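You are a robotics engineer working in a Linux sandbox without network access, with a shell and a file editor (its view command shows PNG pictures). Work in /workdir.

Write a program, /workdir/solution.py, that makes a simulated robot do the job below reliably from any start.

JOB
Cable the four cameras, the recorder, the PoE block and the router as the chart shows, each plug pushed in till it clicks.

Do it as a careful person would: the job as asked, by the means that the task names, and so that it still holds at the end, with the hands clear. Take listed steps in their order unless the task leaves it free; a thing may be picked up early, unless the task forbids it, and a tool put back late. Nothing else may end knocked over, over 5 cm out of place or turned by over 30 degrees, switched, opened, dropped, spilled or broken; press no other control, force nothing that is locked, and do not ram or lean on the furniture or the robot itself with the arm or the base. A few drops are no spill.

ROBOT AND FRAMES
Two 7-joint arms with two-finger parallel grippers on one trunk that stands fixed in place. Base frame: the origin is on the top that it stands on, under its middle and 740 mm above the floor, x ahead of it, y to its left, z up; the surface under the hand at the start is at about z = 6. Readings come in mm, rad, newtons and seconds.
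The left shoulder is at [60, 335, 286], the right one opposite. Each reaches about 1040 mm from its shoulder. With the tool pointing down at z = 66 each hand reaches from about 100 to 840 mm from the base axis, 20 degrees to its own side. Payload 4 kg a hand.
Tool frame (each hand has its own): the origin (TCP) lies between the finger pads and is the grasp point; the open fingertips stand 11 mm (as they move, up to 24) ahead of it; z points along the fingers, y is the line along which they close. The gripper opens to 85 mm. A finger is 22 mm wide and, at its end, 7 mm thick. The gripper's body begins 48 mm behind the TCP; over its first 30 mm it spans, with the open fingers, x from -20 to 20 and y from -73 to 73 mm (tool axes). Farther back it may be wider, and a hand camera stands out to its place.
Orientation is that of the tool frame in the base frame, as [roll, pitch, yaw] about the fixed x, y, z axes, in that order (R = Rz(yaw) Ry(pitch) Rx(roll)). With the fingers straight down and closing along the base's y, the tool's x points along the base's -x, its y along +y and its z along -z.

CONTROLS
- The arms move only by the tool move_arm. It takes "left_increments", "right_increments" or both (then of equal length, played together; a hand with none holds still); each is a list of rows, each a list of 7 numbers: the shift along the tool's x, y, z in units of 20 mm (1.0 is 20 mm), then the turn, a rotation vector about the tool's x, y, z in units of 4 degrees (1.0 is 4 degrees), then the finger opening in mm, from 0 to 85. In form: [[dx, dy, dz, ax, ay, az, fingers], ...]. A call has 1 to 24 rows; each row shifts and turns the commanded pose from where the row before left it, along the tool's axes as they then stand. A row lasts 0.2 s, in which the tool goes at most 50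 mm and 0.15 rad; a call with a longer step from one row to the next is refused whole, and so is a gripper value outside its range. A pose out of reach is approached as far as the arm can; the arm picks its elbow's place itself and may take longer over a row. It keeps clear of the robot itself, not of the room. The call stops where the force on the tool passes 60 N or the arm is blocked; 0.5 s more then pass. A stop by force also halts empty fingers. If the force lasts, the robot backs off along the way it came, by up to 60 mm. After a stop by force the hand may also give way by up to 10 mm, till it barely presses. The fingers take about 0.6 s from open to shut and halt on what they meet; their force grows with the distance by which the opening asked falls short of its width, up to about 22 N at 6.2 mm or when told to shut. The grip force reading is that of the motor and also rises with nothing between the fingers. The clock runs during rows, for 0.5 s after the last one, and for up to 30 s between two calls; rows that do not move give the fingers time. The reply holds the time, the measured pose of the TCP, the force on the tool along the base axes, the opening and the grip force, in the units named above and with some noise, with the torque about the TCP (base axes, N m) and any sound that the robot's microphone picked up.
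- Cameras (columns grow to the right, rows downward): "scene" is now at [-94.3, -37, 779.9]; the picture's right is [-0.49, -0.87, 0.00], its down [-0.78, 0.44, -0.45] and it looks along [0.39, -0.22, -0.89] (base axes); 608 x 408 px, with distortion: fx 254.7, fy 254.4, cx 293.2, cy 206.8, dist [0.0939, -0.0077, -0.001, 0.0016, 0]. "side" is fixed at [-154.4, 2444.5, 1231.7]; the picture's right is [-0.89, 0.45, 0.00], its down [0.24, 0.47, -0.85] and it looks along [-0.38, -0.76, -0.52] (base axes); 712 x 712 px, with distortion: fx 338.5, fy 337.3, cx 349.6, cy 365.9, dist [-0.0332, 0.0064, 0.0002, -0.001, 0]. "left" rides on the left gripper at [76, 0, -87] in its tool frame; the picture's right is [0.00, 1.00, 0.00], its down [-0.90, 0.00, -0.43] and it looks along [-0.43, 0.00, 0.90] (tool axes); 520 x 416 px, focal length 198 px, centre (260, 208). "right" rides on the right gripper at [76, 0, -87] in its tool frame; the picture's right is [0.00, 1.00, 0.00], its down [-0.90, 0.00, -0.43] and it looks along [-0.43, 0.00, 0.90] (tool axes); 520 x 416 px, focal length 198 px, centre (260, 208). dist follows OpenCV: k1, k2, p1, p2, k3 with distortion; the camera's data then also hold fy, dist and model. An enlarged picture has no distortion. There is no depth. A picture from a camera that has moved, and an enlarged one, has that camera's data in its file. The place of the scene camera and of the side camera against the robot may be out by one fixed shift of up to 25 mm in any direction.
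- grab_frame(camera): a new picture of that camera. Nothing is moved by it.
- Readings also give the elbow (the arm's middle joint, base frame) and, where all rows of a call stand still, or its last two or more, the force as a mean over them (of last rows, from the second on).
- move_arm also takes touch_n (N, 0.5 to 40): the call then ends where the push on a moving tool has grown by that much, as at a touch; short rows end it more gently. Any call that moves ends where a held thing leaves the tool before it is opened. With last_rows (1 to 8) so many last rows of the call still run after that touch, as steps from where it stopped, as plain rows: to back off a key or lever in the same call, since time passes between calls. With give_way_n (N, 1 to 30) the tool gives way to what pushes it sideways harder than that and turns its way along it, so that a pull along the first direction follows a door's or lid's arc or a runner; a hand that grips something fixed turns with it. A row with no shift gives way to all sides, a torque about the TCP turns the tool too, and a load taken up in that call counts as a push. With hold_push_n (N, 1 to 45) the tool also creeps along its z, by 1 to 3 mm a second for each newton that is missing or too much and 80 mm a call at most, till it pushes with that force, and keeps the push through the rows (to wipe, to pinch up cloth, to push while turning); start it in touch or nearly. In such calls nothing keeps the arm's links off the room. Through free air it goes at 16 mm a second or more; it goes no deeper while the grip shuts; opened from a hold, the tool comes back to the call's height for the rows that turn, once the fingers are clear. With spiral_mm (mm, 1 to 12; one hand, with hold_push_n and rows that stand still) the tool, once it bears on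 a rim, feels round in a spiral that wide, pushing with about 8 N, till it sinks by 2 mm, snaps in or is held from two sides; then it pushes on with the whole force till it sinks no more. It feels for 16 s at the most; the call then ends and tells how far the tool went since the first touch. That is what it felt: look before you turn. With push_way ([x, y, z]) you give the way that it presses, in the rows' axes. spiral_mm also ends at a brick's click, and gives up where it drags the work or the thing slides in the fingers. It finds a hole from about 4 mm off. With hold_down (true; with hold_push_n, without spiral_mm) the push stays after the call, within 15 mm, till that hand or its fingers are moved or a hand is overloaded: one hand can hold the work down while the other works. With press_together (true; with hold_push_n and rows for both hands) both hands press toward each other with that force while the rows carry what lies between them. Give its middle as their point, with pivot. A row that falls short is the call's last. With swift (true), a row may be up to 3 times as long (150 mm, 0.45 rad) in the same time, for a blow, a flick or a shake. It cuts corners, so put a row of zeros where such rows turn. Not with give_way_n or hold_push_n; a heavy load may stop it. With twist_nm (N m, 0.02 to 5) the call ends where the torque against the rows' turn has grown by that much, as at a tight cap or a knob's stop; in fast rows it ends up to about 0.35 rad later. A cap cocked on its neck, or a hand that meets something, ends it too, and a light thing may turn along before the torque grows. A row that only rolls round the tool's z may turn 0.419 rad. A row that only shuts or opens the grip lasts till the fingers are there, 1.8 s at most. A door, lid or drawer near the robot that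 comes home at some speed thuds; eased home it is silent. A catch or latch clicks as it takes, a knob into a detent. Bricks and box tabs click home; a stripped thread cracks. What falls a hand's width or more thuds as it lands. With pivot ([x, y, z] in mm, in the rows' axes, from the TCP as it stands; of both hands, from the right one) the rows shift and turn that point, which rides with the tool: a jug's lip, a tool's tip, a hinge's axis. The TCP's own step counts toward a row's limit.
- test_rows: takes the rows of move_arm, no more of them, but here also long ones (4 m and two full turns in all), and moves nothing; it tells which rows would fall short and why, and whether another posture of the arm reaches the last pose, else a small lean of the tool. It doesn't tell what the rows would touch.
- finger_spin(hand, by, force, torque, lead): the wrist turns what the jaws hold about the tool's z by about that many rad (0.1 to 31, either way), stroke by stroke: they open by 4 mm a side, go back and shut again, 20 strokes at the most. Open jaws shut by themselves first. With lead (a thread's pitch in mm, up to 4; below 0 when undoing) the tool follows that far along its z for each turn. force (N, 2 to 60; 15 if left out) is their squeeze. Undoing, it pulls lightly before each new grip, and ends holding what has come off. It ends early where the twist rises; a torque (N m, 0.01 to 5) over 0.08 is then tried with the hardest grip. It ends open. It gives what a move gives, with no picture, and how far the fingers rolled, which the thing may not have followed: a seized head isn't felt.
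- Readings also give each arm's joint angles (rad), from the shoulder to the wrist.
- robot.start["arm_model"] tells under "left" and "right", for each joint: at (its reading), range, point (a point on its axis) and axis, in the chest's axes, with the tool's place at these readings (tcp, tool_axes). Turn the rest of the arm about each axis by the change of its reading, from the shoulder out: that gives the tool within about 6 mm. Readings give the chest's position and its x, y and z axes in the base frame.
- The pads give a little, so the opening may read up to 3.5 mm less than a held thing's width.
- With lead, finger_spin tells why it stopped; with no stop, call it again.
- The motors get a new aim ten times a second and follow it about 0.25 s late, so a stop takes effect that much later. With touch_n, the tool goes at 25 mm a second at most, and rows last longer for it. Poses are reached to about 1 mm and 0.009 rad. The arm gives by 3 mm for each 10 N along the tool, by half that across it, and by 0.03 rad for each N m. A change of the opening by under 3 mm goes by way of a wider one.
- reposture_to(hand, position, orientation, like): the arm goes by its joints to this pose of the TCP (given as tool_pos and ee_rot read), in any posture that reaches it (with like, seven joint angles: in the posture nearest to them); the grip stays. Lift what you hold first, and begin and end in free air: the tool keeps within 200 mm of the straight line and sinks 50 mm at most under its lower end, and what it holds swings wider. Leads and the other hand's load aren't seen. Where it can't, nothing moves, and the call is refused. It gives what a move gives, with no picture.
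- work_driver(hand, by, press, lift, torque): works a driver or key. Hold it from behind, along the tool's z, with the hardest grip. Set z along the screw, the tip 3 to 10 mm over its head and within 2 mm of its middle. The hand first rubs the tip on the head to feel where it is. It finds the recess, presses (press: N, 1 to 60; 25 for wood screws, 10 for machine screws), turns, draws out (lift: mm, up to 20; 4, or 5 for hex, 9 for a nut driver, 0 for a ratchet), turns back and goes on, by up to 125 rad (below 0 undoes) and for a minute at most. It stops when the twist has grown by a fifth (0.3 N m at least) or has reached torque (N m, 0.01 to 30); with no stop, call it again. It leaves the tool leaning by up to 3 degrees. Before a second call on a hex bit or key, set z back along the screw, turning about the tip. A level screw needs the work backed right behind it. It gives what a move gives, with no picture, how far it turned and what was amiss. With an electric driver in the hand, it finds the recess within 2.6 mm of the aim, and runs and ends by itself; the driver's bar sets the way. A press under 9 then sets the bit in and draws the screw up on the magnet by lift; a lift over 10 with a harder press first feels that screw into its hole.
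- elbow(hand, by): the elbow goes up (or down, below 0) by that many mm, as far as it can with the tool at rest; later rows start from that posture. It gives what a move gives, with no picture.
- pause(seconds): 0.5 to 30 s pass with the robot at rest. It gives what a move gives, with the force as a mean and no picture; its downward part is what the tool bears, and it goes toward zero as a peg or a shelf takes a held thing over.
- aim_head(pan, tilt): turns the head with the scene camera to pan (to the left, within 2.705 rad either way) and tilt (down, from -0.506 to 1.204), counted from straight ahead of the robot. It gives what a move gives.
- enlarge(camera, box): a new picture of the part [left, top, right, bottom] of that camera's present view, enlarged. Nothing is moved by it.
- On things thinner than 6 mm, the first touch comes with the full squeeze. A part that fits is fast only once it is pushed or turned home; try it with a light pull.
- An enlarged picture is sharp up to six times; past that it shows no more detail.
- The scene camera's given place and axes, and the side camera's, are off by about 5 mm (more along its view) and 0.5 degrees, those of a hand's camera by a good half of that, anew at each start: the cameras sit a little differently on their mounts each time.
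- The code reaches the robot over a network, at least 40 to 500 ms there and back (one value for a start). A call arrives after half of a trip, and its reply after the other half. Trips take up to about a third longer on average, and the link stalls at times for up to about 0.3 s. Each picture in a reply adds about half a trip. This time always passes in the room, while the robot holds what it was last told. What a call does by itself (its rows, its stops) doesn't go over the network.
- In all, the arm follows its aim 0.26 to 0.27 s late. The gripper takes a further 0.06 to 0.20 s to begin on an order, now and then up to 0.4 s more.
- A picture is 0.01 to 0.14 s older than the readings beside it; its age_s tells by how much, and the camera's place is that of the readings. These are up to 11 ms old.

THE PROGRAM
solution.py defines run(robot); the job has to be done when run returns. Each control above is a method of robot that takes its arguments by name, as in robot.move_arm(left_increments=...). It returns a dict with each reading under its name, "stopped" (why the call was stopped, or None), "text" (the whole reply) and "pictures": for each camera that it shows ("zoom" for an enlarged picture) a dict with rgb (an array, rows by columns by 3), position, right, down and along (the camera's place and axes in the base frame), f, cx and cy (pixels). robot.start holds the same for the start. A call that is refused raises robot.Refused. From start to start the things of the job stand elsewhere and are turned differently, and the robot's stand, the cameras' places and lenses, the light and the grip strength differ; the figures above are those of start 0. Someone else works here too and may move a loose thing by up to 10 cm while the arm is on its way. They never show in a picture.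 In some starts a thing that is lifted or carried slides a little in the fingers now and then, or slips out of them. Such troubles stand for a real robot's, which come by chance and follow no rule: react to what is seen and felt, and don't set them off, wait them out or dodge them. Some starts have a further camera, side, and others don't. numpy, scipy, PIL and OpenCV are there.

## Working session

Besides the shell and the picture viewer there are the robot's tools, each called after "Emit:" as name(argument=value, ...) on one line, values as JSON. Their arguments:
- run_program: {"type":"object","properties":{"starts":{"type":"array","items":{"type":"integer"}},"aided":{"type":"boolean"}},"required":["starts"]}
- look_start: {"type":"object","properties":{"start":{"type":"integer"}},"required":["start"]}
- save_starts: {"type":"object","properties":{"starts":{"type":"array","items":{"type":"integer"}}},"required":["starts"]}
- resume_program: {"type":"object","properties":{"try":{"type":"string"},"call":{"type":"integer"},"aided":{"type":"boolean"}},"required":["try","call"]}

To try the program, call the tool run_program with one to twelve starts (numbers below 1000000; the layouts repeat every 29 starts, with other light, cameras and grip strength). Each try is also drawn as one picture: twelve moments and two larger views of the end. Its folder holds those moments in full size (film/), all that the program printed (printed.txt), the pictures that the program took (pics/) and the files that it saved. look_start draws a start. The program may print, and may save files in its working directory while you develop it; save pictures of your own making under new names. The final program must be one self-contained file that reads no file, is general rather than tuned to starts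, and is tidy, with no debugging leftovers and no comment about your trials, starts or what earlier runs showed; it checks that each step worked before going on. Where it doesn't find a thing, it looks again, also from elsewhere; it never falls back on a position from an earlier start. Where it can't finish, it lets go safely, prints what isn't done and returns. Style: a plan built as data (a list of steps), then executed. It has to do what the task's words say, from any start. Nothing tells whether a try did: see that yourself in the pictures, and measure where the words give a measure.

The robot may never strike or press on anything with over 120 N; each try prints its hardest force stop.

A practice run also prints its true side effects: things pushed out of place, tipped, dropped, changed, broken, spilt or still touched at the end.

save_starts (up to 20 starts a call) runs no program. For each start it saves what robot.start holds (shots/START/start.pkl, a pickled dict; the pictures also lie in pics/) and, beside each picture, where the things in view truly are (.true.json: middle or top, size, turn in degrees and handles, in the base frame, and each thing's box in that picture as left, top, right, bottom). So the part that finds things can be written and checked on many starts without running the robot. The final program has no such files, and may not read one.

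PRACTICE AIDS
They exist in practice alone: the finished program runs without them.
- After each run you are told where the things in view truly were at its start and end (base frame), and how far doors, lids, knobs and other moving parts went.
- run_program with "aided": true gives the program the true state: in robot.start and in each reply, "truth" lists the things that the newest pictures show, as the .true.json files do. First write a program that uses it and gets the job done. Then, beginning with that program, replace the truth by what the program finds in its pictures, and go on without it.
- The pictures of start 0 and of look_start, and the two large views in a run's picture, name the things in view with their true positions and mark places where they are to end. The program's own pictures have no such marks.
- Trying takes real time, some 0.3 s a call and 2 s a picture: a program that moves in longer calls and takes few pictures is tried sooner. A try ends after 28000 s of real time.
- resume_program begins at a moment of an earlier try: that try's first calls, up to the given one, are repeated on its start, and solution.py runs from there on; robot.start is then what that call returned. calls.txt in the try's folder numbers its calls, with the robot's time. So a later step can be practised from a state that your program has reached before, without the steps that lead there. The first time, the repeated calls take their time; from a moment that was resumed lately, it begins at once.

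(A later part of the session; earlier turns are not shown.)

```bash
cd /workdir; cat src/a_base.py src/b_pattern.py
```

```text
"""Cables four cameras, a recorder, a PoE block and a router with six patch leads.

The hand cameras find everything. Lengths are in mm and, unless said otherwise, angles in degrees.
A thing's own frame has x along the way a plug goes in, y to the left and z up.
"""
import itertools
import pickle  #dev
import re
import time  #dev
from collections import namedtuple
from contextlib import suppress

import cv2
import numpy as np
from scipy import ndimage
from scipy.optimize import least_squares
from scipy.spatial.distance import cdist
from scipy.spatial.transform import Rotation

X, Y, Z = np.eye(3)
DOWN = np.diag([-1.0, 1.0, -1.0])
LOG = []  #dev
def note(*a):  #dev
    with open('log.txt', 'a') as f:  #dev
        print('%6.1f' % (LOG[0].reply['time'] if LOG else 0), *[np.round(x, 2).tolist() if isinstance(x, (np.ndarray, float, np.floating)) else x for x in a], file=f)  #dev

def keep(view, name, **more):  #dev
    keep.n = getattr(keep, 'n', 0) + 1  #dev
    note('#%d' % keep.n, name)  #dev
    row = LOG[0].row  #dev
    pickle.dump(dict(view.kept, row=row and (row.p, row.R), truth=LOG[0].reply.get('truth'), time=LOG[0].reply['time'], **more), open('%03d_%s.pkl' % (keep.n, name.replace(' ', '')), 'wb'))  #dev


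class Trouble(Exception):
    """A step didn't work; the plan may try it again."""


# ---------------------------------------------------------------- geometry

def turn(axis, degrees):
    return Rotation.from_rotvec(np.radians(degrees) * np.asarray(axis, float)).as_matrix()


def angle_of(R):
    return np.degrees(np.arccos(np.clip((np.trace(R) - 1) / 2, -1, 1)))


def wrapped(degrees):
    return (degrees + 180) % 360 - 180


class Pose:
    def __init__(self, p=(0, 0, 0), R=np.eye(3)):
        self.p, self.R = np.array(p, float), R
    def __repr__(self):  #dev
        return '<%.1f %.1f %.1f | %.1f %.1f %.1f>' % (*self.p, *self.angles)  #dev

    @staticmethod
    def at(p, heading=0.0, dip=0.0, roll=0.0):
        return Pose(p, Rotation.from_euler('ZYX', [heading, dip, roll], degrees=True).as_matrix())

    @property
    def angles(self):
        """Heading, dip (nose down) and roll."""
        R = self.R
        return np.degrees([np.arctan2(R[1, 0], R[0, 0]), -np.arcsin(np.clip(R[2, 0], -1, 1)),
                           np.arctan2(R[2, 1], R[2, 2])])

    @property
    def heading(self):
        return self.angles[0]

    def __mul__(self, other):
        return Pose(self.p + self.R @ other.p, self.R @ other.R)

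    def __call__(self, points):
        return self.p + np.asarray(points, float) @ self.R.T

    def inverse(self):
        return Pose(-self.R.T @ self.p, self.R.T)

    def moved(self, x=0.0, y=0.0, z=0.0):
        """Shifted along the base's axes."""
        return Pose(self.p + [x, y, z], self.R)

    def ahead(self, x=0.0, y=0.0, z=0.0):
        """Shifted along its own axes."""
        return Pose(self([x, y, z]), self.R)

    def at_height(self, z):
        return self.moved(z=z - self.p[2])

    def level(self):
        return Pose.at(self.p, self.heading)

    def between(self, goal, part):
        swing = Rotation.from_matrix(self.R.T @ goal.R).as_rotvec()
        return Pose(self.p + (goal.p - self.p) * part, self.R @ Rotation.from_rotvec(swing * part).as_matrix())

    def nearest_towards(self, goal, pose):
        """The pose on the line to the goal that is nearest to the given one."""
        way = goal.p - self.p
        return self.between(goal, (pose.p - self.p) @ way / max(way @ way, 1e-6))

    def towards(self, goal, mm, degrees):
        """Even steps to the goal, none longer than mm or degrees."""
        swing = Rotation.from_matrix(self.R.T @ goal.R).as_rotvec()
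        n = int(np.ceil(max(np.linalg.norm(goal.p - self.p) / mm, np.degrees(np.linalg.norm(swing)) / degrees, 1e-6)))
        parts = np.arange(1, n + 1) / n
        turns = Rotation.from_rotvec(np.outer(parts, swing)).as_matrix()
        return [Pose(self.p + (goal.p - self.p) * u, self.R @ r) for u, r in zip(parts, turns)]


def hand_at(p, heading=0.0, lean=0.0):
    """The fingers point down, or by lean along the heading; the camera trails behind them."""
    return Pose(p, turn(Z, heading) @ turn(Y, -lean) @ DOWN)


SWIVELS = np.radians(np.arange(-64, 65, 4))   # of the elbow from its top, about the line from shoulder to wrist


def turned_then_bent(turns, bends):
    """Rotations about z and then about the new y, for arrays of angles (rad)."""
    a, b, c, d = np.cos(turns), np.sin(turns), np.cos(bends), np.sin(bends)
    return np.stack([a * c, -b, a * d, b * c, a, b * d, -d, 0 * a, c], -1).reshape(*a.shape, 3, 3)


class Chain:
    """An arm's kinematics, from the robot's own model of it."""

    def __init__(self, model, chest):
        self.at = np.array(model['at'])
        self.low, self.high = np.array(model['range']).T
        self.axes = np.array(model['axis'], float)
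        self.axes /= np.linalg.norm(self.axes, axis=1)[:, None]
        self.points = np.vstack([model['point'], model['tcp']]) + chest
        self.tool = Rotation.from_matrix(np.array(model['tool_axes']).T).as_matrix()
        points, axes, upright = self.forward(np.zeros(7))
        self.signs, self.upright = np.sign(axes.sum(1)), upright.R
        self.shoulder = np.append(points[0, :2], points[1, 2])
        self.lengths = np.diff(points[1::2, 2])
        self.cranks = np.diff(points[0:5:2, 1])   # how far upper arm and forearm are set off sideways

    def forward(self, q):
        """The joints' points and axes, and the tool's pose."""
        R, t, points, axes = np.eye(3), np.zeros(3), [], []
        turns = Rotation.from_rotvec(self.axes * (q - self.at)[:, None]).as_matrix()
        for axis, point, r in zip(self.axes, self.points, turns):
            points.append(R @ point + t)
            axes.append(R @ axis)
            t, R = t + R @ (point - r @ point), R @ r
        points.append(R @ self.points[7] + t)
        return np.array(points), np.array(axes), Pose(points[7], R @ self.tool)

    def postures(self, poses):
        """Joint angles by pose, branch of shoulder and wrist, and swivel; and the elbow's place by pose and swivel."""
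        upper, fore, hand = self.lengths
        turns = np.array([[[pose.R] * len(SWIVELS)] * 2 for pose in poses])
        wrists = aims = np.array([[[pose.p]] for pose in poses]) - hand * turns[..., 2] - self.shoulder
        for _ in range(2):
            span = np.linalg.norm(aims, axis=-1, keepdims=True)
            way = aims / span
            up = (Z - way * way[..., 2:]) / np.linalg.norm(way[..., :2], axis=-1, keepdims=True)
            out = np.cos(SWIVELS)[:, None] * up + np.sin(SWIVELS)[:, None] * np.cross(way, up)
            along = np.clip((span ** 2 + upper ** 2 - fore ** 2) / (2 * span * upper), -1, 1)
            elbows = upper * (way * along + out * np.sqrt(1 - along ** 2))
            q, frames = [], [np.eye(3)]
            for link in (elbows, aims - elbows, turns[..., 2]):
                x, y, z = np.moveaxis((link[..., None] * frames[-1]).sum(-2), -1, 0)
                q += [np.arctan2(y, x), np.arctan2(np.hypot(x, y), z)]
                frames.append(frames[-1] @ turned_then_bent(*q[-2:]))
            aims = wrists - self.cranks[0] * frames[1][..., 1] * [[[1]], [[-1]]] - self.cranks[1] * frames[2][..., 1]
        roll = frames[-1].swapaxes(-1, -2) @ turns @ self.upright.T
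        q = np.stack([*q, np.arctan2(roll[..., 1, 0], roll[..., 0, 0])], -1).repeat(2, axis=1)
        flips = np.array([[[a, 0, a, 0, b, 0, b]] for a in (0, 1) for b in (0, 1)])
        q = (q + np.pi * flips) * np.array([[[1, a, 1, 1, 1, b, 1]] for a in (1, -1) for b in (1, -1)])
        return np.radians(wrapped(np.degrees(q) * self.signs)), self.shoulder + elbows[:, 0]

    def follow(self, q, goal):
        """The posture that the arm comes to by itself when its tool goes to the goal."""
        points, axes, tool = self.forward(q)
        for step in (*tool.towards(goal, 20, 4), goal):
            J = np.vstack([np.cross(axes, points[7] - points[:7]).T / 1000, axes.T])
            miss = np.append((step.p - tool.p) / 1000, Rotation.from_matrix(step.R @ tool.R.T).as_rotvec())
            q = q + J.T @ np.linalg.solve(J @ J.T + 1e-5 * np.eye(6), miss)
            points, axes, tool = self.forward(q)
        return q


# ---------------------------------------------------------------- pictures

CAMERA = Pose([76, 0, -87], np.array([[0, 1, 0], [-0.9028, 0, -0.43], [-0.43, 0, 0.9028]]).T)


def fingertips(opening):
    """How far the fingertips stand ahead of the tool's origin."""
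    return 24.5 - 13.5 * (opening / 85) ** 2


class View:
    """A hand camera's picture, placed in the base frame."""

    def __init__(self, picture, opening, correction=Pose(), shift=np.zeros(3)):
        axes = np.array([picture['right'], picture['down'], picture['along']], float).T
        self.given = Pose(picture['position'], Rotation.from_matrix(axes).as_matrix())
        self.camera = self.given.moved(*shift) * correction
        self.tool = self.given.moved(*shift) * CAMERA.inverse()
        self.picture, self.rgb, self.opening, self.blurred = picture, picture['rgb'], opening, {}
        self.kept = dict(pic=picture, opening=opening, corr=(correction.p, correction.R), shift=shift)  #dev
        self.f, self.centre = picture['f'], np.array([picture['cx'], picture['cy']]) - 0.5

    def project(self, points):
        seen = (points - self.camera.p) @ self.camera.R
        return seen[..., :2] / np.maximum(seen[..., 2:], 1.0) * self.f + self.centre

    def cast(self, point, z):
        """Where a point seems to lie on the level z."""
        ray = point - self.camera.p
        return self.camera.p + ray * (z - self.camera.p[2]) / ray[2]

    def sample(self, image, points):
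        uv = self.project(points).astype(np.float32)
        return cv2.remap(image, uv[..., 0], uv[..., 1], cv2.INTER_LINEAR, borderMode=cv2.BORDER_REPLICATE)

    def shows(self, points):
        """Which points lie in the picture and aren't behind the fingers."""
        uv = self.project(points)
        shown = (uv > 0).all(-1) & (uv < np.array(self.rgb.shape[1::-1]) - 1).all(-1)
        eye = self.tool.inverse()(self.camera.p)
        ray = self.tool.inverse()(points) - eye
        for side in (11.0, -11.0):
            part = (side - eye[0]) / np.minimum(ray[..., 0], -1e-6)
            behind_tip = fingertips(self.opening) + 1 - (eye[2] + part * ray[..., 2])
            beside = np.abs(eye[1] + part * ray[..., 1]) - self.opening / 2
            shown &= (part > 1) | (behind_tip < 0) | (beside > 10 + behind_tip) | ((beside < -1) & (behind_tip < 55))
        return shown

    def logs(self, blur=0.0):
        """Logarithms of red, green and blue: their differences don't depend on the light."""
        blur = round(blur, 1)
        if blur not in self.blurred:
            image = self.rgb.astype(np.float32)
            self.blurred[blur] = np.log((cv2.GaussianBlur(image, (0, 0), blur) if blur else image) + 10)
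        return self.blurred[blur]


class Plan:
    """A picture of a level as seen from above: rows run along x, columns along y."""

    def __init__(self, low, high, z, grain):
        self.low, self.grain = np.array(low, float), grain
        x, y = np.meshgrid(np.arange(low[0], high[0], grain), np.arange(low[1], high[1], grain), indexing='ij')
        self.points = np.stack([x, y, np.full_like(x, z)], -1)

    def value(self, image, points):
        cells = (np.asarray(points)[..., :2] - self.low) / self.grain
        return ndimage.map_coordinates(image.astype(np.float32), np.moveaxis(cells, -1, 0), order=1)

    def of(self, view):
        return view.sample(view.logs(), self.points), view.shows(self.points)


def grid(x, y):
    """Level points, 1 mm apart, over the two ranges."""
    return np.stack(np.meshgrid(np.arange(*x), np.arange(*y), [0]), -1).reshape(-1, 3)


BRIGHT = np.array([1.0, 1.0, 1.0]) / 3
YELLOW = np.array([0.5, 0.5, -1.0])
BLUE = np.array([-1.0, 0.0, 1.0])


class Pattern:
    """The edges of a thing, each with the change of colour that one expects when crossing it inwards."""

    def __init__(self):
        self.points, self.inward, self.facing, self.cues = (np.zeros((0, 3)) for _ in range(4))

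    def edge(self, start, end, inward, facing, cue, spacing):
        n = max(2, round(np.linalg.norm(np.subtract(end, start)) / spacing))
        points = start + np.outer((np.arange(n) + 0.5) / n, np.subtract(end, start))
        self.points = np.vstack([self.points, points])
        self.inward = np.vstack([self.inward, np.tile(inward, (n, 1))])
        self.facing = np.vstack([self.facing, np.tile(facing, (n, 1))])
        self.cues = np.vstack([self.cues, np.tile(cue, (n, 1))])
        return self

    def panel(self, x, y, z, cue, spacing, sides='+-lr'):
        """A rectangle on top (z is a number) or in front (x is a number); the other two are ranges.

        Its sides are l and r along y, and + and - along the other range.
        """
        on_top = np.ndim(z) == 0
        way, facing, span = (X, Z, x) if on_top else (Z, -X, z)
        level = Z * z if on_top else X * x
        for side, value, inward in (('-', span[0], way), ('+', span[1], -way)):
            if side in sides:
                self.edge(level + way * value + Y * y[0], level + way * value + Y * y[1], inward, facing, cue, spacing)
        for side, value, inward in (('r', y[0], Y), ('l', y[1], -Y)):
            if side in sides:
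                self.edge(level + Y * value + way * span[0], level + Y * value + way * span[1], inward, facing, cue, spacing)
        return self

    def scores(self, views, pose, changes, gap):
        """How well the views agree, from -1 to 1, with the pose changed by each (x, y, z, roll, dip, heading)."""
        middle = self.points.mean(0)
        turns = pose.R @ Rotation.from_rotvec(np.radians(changes[:, 3:])).as_matrix()
        middles = pose(middle + changes[:, :3])[:, None]
        total = np.zeros(len(changes))
        for view in views:
            sight = pose.inverse()(view.camera.p) - self.points
            seen = (sight * self.facing).sum(1) > 0.1 * np.linalg.norm(sight, axis=1)
            if not seen.any():
                continue
            pixel = np.linalg.norm(sight, axis=1).mean() / view.f
            image = view.logs(max(0.6, 0.5 * gap / pixel))
            inner, outer = (middles + (self.points - middle + side * gap * self.inward)[seen] @ turns.transpose(0, 2, 1)
                            for side in (1, -1))
            step = ((view.sample(image, inner) - view.sample(image, outer)) * self.cues[seen]).sum(-1)
            total += (step / (np.abs(step) + 0.2) * view.shows(inner)).mean(1)
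        return total / len(views)

    def changed(self, pose, change):
        middle = self.points.mean(0)
        swing = Rotation.from_rotvec(np.radians(change[3:])).as_matrix()
        return pose * Pose(middle + change[:3] - swing @ middle, swing)

    def fit(self, views, pose, ranges, gaps, samples=320):
        """The best pose within the ranges around the given one, and its score; each gap is a finer search."""
        random = np.random.default_rng(0)
        ranges = np.array(ranges, float)
        size = self.points.var(0)
        per_mm = np.append(np.ones(3), np.degrees(1 / np.sqrt(size.sum() - size + 1)))
        changes = random.uniform(-ranges, ranges, (samples * 5, 6))
        for gap in gaps:
            for spread in (0.8, 0.5, 0.3, 0.15):
                best = changes[np.argsort(-self.scores(views, pose, changes, gap))[:samples // 16]]
                noise = random.normal(0, np.minimum(ranges / 2, gap * per_mm) * spread, (samples, 6))
                noise[::16] = 0
                changes = np.clip(np.repeat(best, 16, 0) + noise, -ranges, ranges)
        scores = self.scores(views, pose, changes, gaps[-1])
        best = changes[np.argsort(-scores)[:12]]
        alike = (np.abs(best - best[0]) < gaps[-1] * per_mm).all(1)
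        return self.changed(pose, best[alike].mean(0)), scores.max()

    def edges_seen(self, view, pose, reach):
        """For the points whose edge shows within reach: their indices, pixels, and the edge's normal in mm a pixel."""
        steps = np.linspace(-reach, reach, 25)
        lines = pose(self.points[:, None] + steps[:, None] * self.inward[:, None])
        colours = np.exp(view.sample(view.logs(0.7), lines))
        slopes = np.gradient((colours / colours.mean(1, keepdims=True) * self.cues[:, None]).sum(-1), axis=1)
        weights = np.maximum(slopes - 0.6 * slopes.max(1, keepdims=True), 0) + 1e-9
        offsets = weights @ steps / weights.sum(1)
        sight = pose.inverse()(view.camera.p) - self.points
        good = np.flatnonzero((np.maximum(slopes, 0).sum(1) > 0.12) & (slopes.sum(1) > 0.06) & view.shows(lines[:, 12])
                              & (weights @ steps ** 2 / weights.sum(1) - offsets ** 2 < (reach / 3) ** 2)
                              & ((sight * self.facing).sum(1) > 0.1 * np.linalg.norm(sight, axis=1)))
        points = (self.points + offsets[:, None] * self.inward)[good]
        pixels = view.project(pose(points))
        along = view.project(pose(points + np.cross(self.inward, self.facing)[good])) - pixels
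        normals = along[:, ::-1] * [1, -1] / np.linalg.norm(along, axis=1, keepdims=True)
        return good, pixels, normals * np.linalg.norm(sight[good], axis=1, keepdims=True) / view.f

    def refine(self, views, pose, expected, doubts, reaches=(0.9, 0.5)):
        """Lays the edges on those in the views, weighed against an expected pose with its six doubts.

        Gives the pose, and the share of the edges that agree with it.
        """
        middle = self.points.mean(0)

        def misses(change):
            moved = self.changed(pose, change)
            off = expected.inverse() * moved
            turned = np.degrees(Rotation.from_matrix(off.R).as_rotvec())
            edges = [((view.project(moved(self.points[good])) - pixels) * normals).sum(1) / 0.2
                     for view, (good, pixels, normals) in zip(views, seen)]
            edges = np.concatenate(edges)
            return np.concatenate([np.append(off(middle) - middle, turned) / doubts, edges / (1 + edges ** 2) ** 0.25])

        for reach in reaches:
            seen = [self.edges_seen(view, pose, reach) for view in views]
            result = least_squares(misses, np.zeros(6))
            pose = self.changed(pose, result.x)
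        return pose, (np.abs(result.fun[6:]) < 1).sum() / (len(self.points) * len(views))
```

```bash
cd /workdir; cat src/c_things.py src/c_plugs.py src/c_sockets.py src/e_scene.py
```

```text
# ---------------------------------------------------------------- the things on the bench
# The row of devices has its origin on the bench, under the recorder's port PoE 1.

RECORDER_TOP = 41.2
RECORDER_MARKS = np.array([[3.5, y, RECORDER_TOP] for y in (0, -32, -64, -96, -160)])

ROW = (Pattern()
       .panel((0, 152), (-184, 24), RECORDER_TOP, -BRIGHT, 12)
       .panel((0, 92), (-317, -209), 34.0, BRIGHT, 10)
       .panel((0, 80), (-453, -341), 34.0, BLUE - BRIGHT, 10))

MARKS = Pattern()
for mark in RECORDER_MARKS:
    MARKS.panel((mark[0] - 2.1, mark[0] + 2.1), (mark[1] - 1.6, mark[1] + 1.6), RECORDER_TOP, BRIGHT, 1.0)

PORTS = {'camera A': (0, 204, 14.2), 'recorder PoE 1': (0, 0, 16.2), 'recorder PoE 2': (0, -32, 16.2),
         'recorder PoE 3': (0, -64, 16.2), 'recorder LAN': (0, -160, 16.2), 'router 1': (0, -232, 16.2),
         'router 2': (0, -264, 16.2), 'PoE block uplink': (0, -366, 16.2), 'PoE block 1': (0, -404, 16.2),
         'camera D': (0, -530, 14.2)}
OPENING = Pattern().panel(0, (-6.3, 6.3), (-4.1, 7.0), -BRIGHT, 1.0)

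# What stands about the row and has to be kept clear of: a box's lowest and highest corner, and a radius around it.
FAR = 2000
OBSTACLES = np.array([
    (-FAR, -FAR, -FAR, FAR, -640, FAR, 0),    # side wall
    (340, -FAR, -FAR, FAR, FAR, FAR, 0),      # back wall
    (-FAR, -FAR, -FAR, FAR, FAR, 0, 0),       # bench
    (195, -520, 0, FAR, 0, 360, 0),           # chart
    (183, 26, 74, FAR, 157, 124, 8),          # bullet cameras: bodies and feet
    (200, 18, 0, FAR, 165, 74, 0),
    (65, 204, 0, 65, 204, 15, 43),            # dome camera A: foot, ball and port
    (65, 204, 0, 65, 204, 59, 34),
    (0, 192, 0, 30, 216, 27, 0),
    (65, -530, 0, 65, -530, 15, 43),          # dome camera D
    (65, -530, 0, 65, -530, 59, 34),
    (0, -542, 0, 30, -518, 27, 0),
    (0, -455, 0, 152, 24, 42, 0),             # recorder, router and PoE block
    (20, 385, 0, FAR, FAR, 330, 0),           # the neighbouring job's chart
], float)


def room_at(points):
    """How far points in the row's frame are from the nearest obstacle."""
    points = np.asarray(points)[..., None, :]
    outside = np.maximum(np.maximum(OBSTACLES[:, :3] - points, points - OBSTACLES[:, 3:6]), 0)
    return (np.linalg.norm(outside, axis=-1) - OBSTACLES[:, 6]).min(-1)


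def find_row(views):
    """The row's pose, roughly, from wide views."""
    places = np.array([(x, y, 0, 0, 0, 0) for x in range(250, 560, 6) for y in range(-250, 360, 6)], float)
    best = places[ROW.scores(views, Pose(), places, 8.0).argmax()]
    return ROW.fit(views, Pose(best[:3]), (10, 10, 0, 0, 0, 5), (5.0, 2.5))[0]


def find_marks(view, row, slack):
    """The white marks over the recorder's ports that the view shows, and their pixels."""
    steps = np.arange(-slack, slack + 0.1, 1.1)
    changes = np.array([(x, y, z, 0, 0, 0) for x in steps for y in steps for z in 0.7 * steps[::3]])
    best = changes[np.argsort(-MARKS.scores([view], row, changes, 1.2))[:3]]
    pose, score = max((MARKS.fit([view], MARKS.changed(row, change), (2, 2, 2, 0, 0, 1.5), (1.0, 0.8), 96) for change in best),
                      key=lambda entry: entry[1])
    marks, pixels = [], []
    for mark in RECORDER_MARKS:
        centre = pose(mark)
        for _ in range(2):
            plan = Plan(centre[:2] - 3.2, centre[:2] + 3.25, centre[2], 0.1)
            light = view.sample(view.rgb, plan.points).mean(-1)
            dark, bright = np.percentile(light, [25, 90])
            weight = np.clip((light - dark) / (bright - dark + 1), 0.3, 0.7) - 0.3 + 1e-9
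            centre = np.tensordot(weight, plan.points, 2) / weight.sum()
        if score > 0.6 and bright > 2 * dark and np.linalg.norm(centre - pose(mark)) < 1.2 and view.shows(plan.points).all():
            marks.append(mark)
            pixels.append(view.project(centre))
    note('marks', pose, score, len(marks))  #dev
    return np.reshape(marks, (-1, 3)), np.reshape(pixels, (-1, 2))


def calibrate(views, row):
    """How the camera really sits on its mount, and the row's pose, from views of the recorder's marks."""
    def unpack(v):
        return Pose(v[:3], Rotation.from_rotvec(np.radians(v[3:6])).as_matrix()), Pose.at(v[6:9], v[9])

    def misses(v):
        correction, pose = unpack(v)
        rows = [v[:3] / (3, 3, 5), v[3:6] / 0.3, v[8:9] / 0.2]
        for view, (marks, pixels) in zip(views, sightings):
            view.camera = view.tool * CAMERA * correction
            rows.append((view.project(pose(marks)) - pixels).ravel() / 0.2)
        return np.concatenate(rows)

    values = [0] * 6 + [*row.p, row.heading]
    for slack in (22, 3.3):
        sightings = [find_marks(view, unpack(values)[1], slack) for view in views]
        values = least_squares(misses, values, loss='soft_l1').x
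        miss = np.percentile(np.abs(misses(values)), 90) * 0.2
        note('calibration', values, miss)  #dev
    if miss > 1.2 or sum(len(marks) >= 3 for marks, _ in sightings) < len(views) - 1:
        raise Trouble("the recorder's marks weren't seen well")
    return unpack(values)


# ---------------------------------------------------------------- the leads
# A plug's origin is in its middle.

TIP, SEATED = 22.3, 12.5   # the plug's tip, and how far that goes into a port
BOOT = -3.5                # the middle of the block that the fingers hold

# Each lead's colour against the bench's, as logarithms of red, green and blue, and the cue for its edges.
Colour = namedtuple('Colour', 'tint cue')
COLOURS = {'white': Colour((0.37, 0.34, 0.29), 2 * BRIGHT),
           'black': Colour((-1.0, -1.03, -1.06), -BRIGHT),
           'red': Colour((0.06, -0.78, -0.85), np.array([0.8, -0.4, -0.4])),
           'orange': Colour((0.25, -0.28, -0.79), np.array([0.7, 0.0, -0.7])),
           'pink': Colour((0.33, -0.11, 0.01), np.array([1.6, -1.2, -0.4])),
           'purple': Colour((-0.35, -0.67, -0.14), np.array([0.2, -1.4, 1.2]))}
SHADES = (0, -0.25, -0.45)   # the bench itself, and shadows on it


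def with_latch(pattern, spacing):
    pattern.edge((22.4, -2.6, 5.3), (22.4, 2.6, 5.3), -X, Z, BRIGHT, spacing / 2)
    for side in (1, -1):
        pattern.edge((12.3, side * 2.93, 5.5), (22, side * 2.93, 5.2), -side * Y, Z, BRIGHT, spacing)
        pattern.edge((11.9, side * 1.9, 5.6), (11.9, side * 2.7, 5.6), X, Z, BRIGHT, spacing / 2)
        pattern.edge((3.5, side * 1.6, 7.6), (11.5, side * 1.6, 5.9), -side * Y, Z, BRIGHT, spacing)
    return pattern.edge((2.7, -1.3, 7.6), (2.7, 1.3, 7.6), X, Z, BRIGHT, spacing / 3)


def with_ribs(pattern, cue, spacing):
    for side in (1, -1):
        pattern.edge((-11, side * 5.1, 0), (-22, side * 3.5, 0), -side * Y, Z, cue, spacing)
        pattern.edge((-25, side * 2.35, 0), (-33, side * 2.35, 0), -side * Y, Z, cue, spacing)
    return pattern


def boot_pattern(colour, spacing, half_width=6.6, top=4.8):
    """A plug's coloured part, which looks much the same whichever way up it lies."""
    cue, pattern = COLOURS[colour].cue, Pattern()
    for side in (1, -1):
        pattern.edge((-7.5, side * half_width, top - 1.5), (3, side * half_width, top - 1.5), -side * Y, Z, cue, spacing * 0.7)
        pattern.edge((3.3, side * (half_width - 2), top), (3.3, side * (half_width - 0.6), top), -X, Z, cue, spacing / 4)
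    return with_ribs(pattern, cue, spacing)


def plug_pattern(colour, spacing):
    return with_latch(boot_pattern(colour, spacing), spacing)


def held_pattern(colour):
    """What shows of a plug between the fingers, where its boot lies in their shade."""
    pattern = with_ribs(with_latch(Pattern(), 1.0), COLOURS[colour].cue, 2.5)
    for side in (1, -1):
        pattern.edge((3.3, side * 2.5, 4.8), (3.3, side * 5.0, 4.8), -X, Z, -BRIGHT, 0.6)
    return pattern


def lead_masks(view, plan):
    """Where on the plan each colour shows."""
    logs, shown = plan.of(view)
    coarse = max(1, round(1.5 / plan.grain))
    levels = np.clip((logs[::coarse, ::coarse] - 2.3) * 75, 0, 255).astype(np.uint8)
    bench = cv2.resize(cv2.medianBlur(levels, 41), logs.shape[1::-1]) / 75 + 2.3
    tints = {name: colour.tint for name, colour in COLOURS.items()}
    tints['black'] = np.log(0.28 + 17 / np.exp(bench))   # it stands out less where the bench is dim
    offs = [logs - bench - tint for tint in (*SHADES, *tints.values())]
    misfits = [off.var(-1) / 0.06 ** 2 + off.mean(-1) ** 2 / 0.2 ** 2 for off in offs]
    nearest = np.argmin(misfits, 0)
    masks = {name: (nearest == index) & shown for index, name in enumerate(COLOURS, len(SHADES))}
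    gleams = ndimage.binary_closing(masks['black'], iterations=round(2 / plan.grain))
    masks['black'] |= gleams & (nearest > 0) & (nearest < len(SHADES))
    return masks


def find_plugs(view, plan, mask, colour):
    """(score, pose) for each plug of that colour that lies on the plan, the plainest first."""
    solid = ndimage.binary_fill_holes(ndimage.binary_closing(mask, iterations=2))
    width = ndimage.distance_transform_edt(solid) * plan.grain
    peaks = np.argwhere((width == ndimage.maximum_filter(width, round(11 / plan.grain))) & (width > 3.5) & (width < 10))
    pattern, tried, found = plug_pattern(colour, 2.0), [], []
    for peak in sorted(peaks, key=lambda cell: -width[tuple(cell)]):
        middle = plan.points[tuple(peak)]
        if len(tried) == 8 or any(np.linalg.norm(middle - other) < 7 for other in tried):
            continue
        tried.append(middle)
        guesses = [Pose.at(middle, heading).ahead(-BOOT) for heading in range(0, 360, 10)]
        guesses.sort(key=lambda pose: -pattern.scores([view], pose, np.zeros((1, 6)), 2.0)[0])
        other = next(pose for pose in guesses if abs(wrapped(pose.heading - guesses[0].heading)) > 35)
        found.append(max((pattern.fit([view], guess, (11, 4, 0, 0, 0, 15), (1.8, 1.1), 128)[::-1]
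                          for guess in (guesses[0], other)), key=lambda entry: entry[0]))
    plugs = []
    for score, pose in sorted(found, key=lambda entry: -entry[0]):
        flanks = min(plan.value(solid, pose(grid((-8, 1), y))).mean() for y in ((3, 6), (-5, -2)))
        cable = plan.value(solid, pose(grid((-40, -12), (-1, 2)))).mean()
        apart = all((np.abs(other.inverse()(pose(BOOT * X))[:2]) > (36, 8)).any() for _, other in plugs)
        if score > 0.3 and flanks > (0.3 if score > 0.5 else 0.55) and cable > 0.4 and apart:
            plugs.append((score, pose))
    return plugs


# ---------------------------------------------------------------- the bullet cameras' loose sockets
# A socket's origin is in its face, on the line along which a plug goes in.

SOCKETS = {'camera B': 131.5, 'camera C': 51}   # where along the row their cables leave the cameras' feet
FEET, CABLE = 235, 226                          # how far back those are, and how far a socket reaches from there
SOCKET_AXIS = 8.6
LABEL = np.array([11.6, 0, 11.2])
SOCKET = (Pattern()
          .panel((LABEL[0] - 7.5, LABEL[0] + 7.5), (-7.5, 7.5), LABEL[2], YELLOW, 1.2)
          .edge((3, -8, 10.6), (3, 8, 10.6), X, Z, BRIGHT, 1.0))
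NOTCH = (Pattern()   # the top of its opening, with the slot for the latch
         .panel(0, (-1.9, 1.9), (5.3, 7.2), -BRIGHT, 0.5, '+lr')
         .edge((0, 3.6, 4.1), (0, 5.5, 4.1), -Z, -X, -BRIGHT, 0.4)
         .edge((0, -3.6, 4.1), (0, -5.5, 4.1), -Z, -X, -BRIGHT, 0.4))


def yellow(tints):
    return (tints @ YELLOW > 0.55) & (tints[..., 0] - tints[..., 1] < 0.33)


def label_mask(view, plan):
    logs, shown = plan.of(view)
    return yellow(logs - np.median(logs[shown], 0)) & shown


def letter_on(view, socket):
    """B has a bar across its middle, where C is open."""
    def shade(x, y):
        return view.sample(view.logs(), socket(LABEL + np.stack(np.meshgrid(x, y, [0]), -1)[:, :, 0]))[..., :2].mean()
    paper, stem = shade([-4, 0, 4], [-5.5, 5.5]), shade([-2, 0, 2], [1.6, 2.2])
    note('letter', paper, stem, shade([0, 0.4, 0.8], [-1.4, -0.6, 0.2]))  #dev
    return 'B' if shade([0, 0.4, 0.8], [-1.4, -0.6, 0.2]) < (paper + stem) / 2 else 'C'


def find_sockets(view, row):
    """The poses of the sockets that lie with their labels up, by their cameras' names."""
    plan = Plan(row.p[:2] + (-70, -20), row.p[:2] + (200, 182), SOCKET_AXIS + LABEL[2], 0.5)
    patches, count = ndimage.label(ndimage.binary_fill_holes(ndimage.binary_closing(label_mask(view, plan), iterations=2)))
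    found = []
    for index in range(1, count + 1):
        points = plan.points[patches == index]
        if 90 < len(points) * plan.grain ** 2 < 400:
            guesses = [Pose.at(points.mean(0), heading).ahead(*-LABEL) for heading in range(0, 360, 10)]
            guess = max(guesses, key=lambda pose: SOCKET.scores([view], pose, np.zeros((1, 6)), 1.5)[0] + 0.15 * pose.R[0, 0])
            pose, score = SOCKET.fit([view], guess, (2, 2, 0, 35, 0, 8), (1.5, 0.8), 128)
            pose = Pose.at(pose(LABEL), pose.heading).ahead(*-LABEL)
            note('socket', row.inverse() * pose, score)  #dev
            if score > 0.35:
                found.append((score, letter_on(view, pose), pose))
    return {f'camera {letter}': pose for _, letter, pose in sorted(found, key=lambda entry: entry[0])}


# ---------------------------------------------------------------- what lies on the bench

PLAIN = 0.4   # a lower score may not be a plug at all


class Scene:
    """The leads that one view from above shows within a rectangle."""

    def __init__(self, view, row, low, high, grain):
        self.view, self.row, self.plan, self.unions = view, row, Plan(low, high, 5.0, grain), {}
        spots = row.inverse()(self.plan.points)
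        self.open = (room_at(spots + 20 * Z) > 2) & (spots[..., 1] > -622) & (spots[..., 1] < 345) & view.shows(self.plan.points)
        self.masks = {name: mask & self.open for name, mask in lead_masks(view, self.plan).items()}
        self.masks['white'] &= spots[..., 0] < -3   # farther back lie the cameras' own white cables
        shaded = self.room(but='black', edges=False) < 8   # the deep shadow beside a lead looks like the black one
        cores = self.without_specks(self.masks['black'] & ~shaded)
        self.masks['black'] = ndimage.binary_dilation(cores, iterations=round(12 / grain), mask=self.masks['black'])

    def taken(self, colours):
        """Where one of those leads lies."""
        colours, size = frozenset(colours), max(2, round(2 / self.plan.grain))
        if colours not in self.unions:
            self.unions[colours] = ndimage.binary_opening(np.any([self.masks[colour] for colour in colours], 0), np.ones((size, size)))
        return self.unions[colours]

    def without_specks(self, mask):
        patches, _ = ndimage.label(mask, np.ones((3, 3)))
        return mask & (np.bincount(patches.ravel())[patches] * self.plan.grain ** 2 > 150)

    def lead(self, colour):
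        return self.without_specks(self.taken([colour]))

    def room(self, but, edges=True):
        """How far each spot is from the other leads, and from the edges of the open bench."""
        return ndimage.distance_transform_edt(~self.taken(set(COLOURS) - {but}) & (self.open | (not edges))) * self.plan.grain

    def covered(self, pose, x, y, but=None):
        """How many square mm of a rectangle about the pose lie on leads."""
        return self.plan.value(self.taken(set(COLOURS) - {but}), pose(grid(x, y))).sum()

    def plugs(self, colour):
        """(score, pose) for each plug of that colour that isn't in a port, the plainest first."""
        found = find_plugs(self.view, self.plan, self.masks[colour], colour)
        return [(score, plug) for score, plug in found if not self.in_port(plug)]

    def in_port(self, plug):
        for port in PORTS.values():
            boot = plug.inverse()(self.view.cast(self.row(port - (TIP - SEATED - BOOT) * X), 5)) - BOOT * X
            if -12 < boot[0] < 16 and abs(boot[1]) < 8 and abs(wrapped(plug.heading - self.row.heading)) < 20:
                return True
        bench = np.median(self.view.sample(self.view.logs(), self.plan.points[::10, ::10]), (0, 1))
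        label = plug.at_height(SOCKET_AXIS + LABEL[2])(grid((15, 27), (-6, 7)))
        return yellow(self.view.sample(self.view.logs(), label[None]) - bench).mean() > 0.25

    def is_empty(self, port, colour):
        """Whether the port is in view, and no plug of that colour stands out of it."""
        spots = self.view.cast(port.ahead(-21, 0, 3).p, 5) + grid((-7, 8), (-3, 4))
        return self.plan.value(self.open, spots).min() > 0.5 and self.plan.value(self.masks[colour], spots).mean() < 0.1

    def offset(self, colour, plug):
        """How far to the plug's left the bulk of its lead lies."""
        points = self.plan.points[self.lead(colour)]
        return plug.inverse()(points)[:, 1].sum() / max(1, len(points))

    def cable_ends(self, colour):
        """Poses at the ends of what shows of a lead, facing outwards."""
        points, ends = self.plan.points[self.lead(colour)][::5], []
        outwards = [point - points[np.linalg.norm(points - point, axis=1) < 45].mean(0) for point in points]
        for point, out in sorted(zip(points, outwards), key=lambda entry: -np.linalg.norm(entry[1])):
            if np.linalg.norm(out) > 14 and all(np.linalg.norm(point - end.p) > 35 for end in ends):
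                ends.append(Pose.at(point, np.degrees(np.arctan2(out[1], out[0]))))
        return ends

    def lying_on(self, colour):
        """For each other lead, how many square mm of it lie in the breaks of this one."""
        size = round(12 / self.plan.grain)
        own, bridged = self.lead(colour).astype(np.uint8), np.zeros_like(self.open)
        for heading in range(0, 180, 15):
            reach = np.round(size * turn(Z, heading)[:2, 0]).astype(int)
            line = cv2.line(np.zeros((2 * size + 1,) * 2, np.uint8), (size - reach).tolist(), (size + reach).tolist(), 1)
            bridged |= cv2.morphologyEx(own, cv2.MORPH_CLOSE, line) > 0
        return {other: (bridged & self.lead(other)).sum() * self.plan.grain ** 2 for other in COLOURS if other != colour}

    def trace(self, colour, plug):
        """Poses along the cable behind a plug, 5 mm apart and facing the plug."""
        middle = ndimage.gaussian_filter(self.masks[colour].astype(np.float32), 2 / self.plan.grain)
        poses = [plug.level().ahead(-22)]
        while len(poses) < 24:
            ways = [poses[-1] * Pose.at((0, 0, 0), bend) for bend in (0, -4, 4, -8, 8, -13, 13, -19, 19)]
            scores = [self.plan.value(middle, way(np.outer([-4, -7, -10, -14, -18], X))).mean() for way in ways]
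            if max(scores) < 0.2:
                break
            poses.append(ways[np.argmax(scores)].ahead(-5))
        return poses[1:]
```

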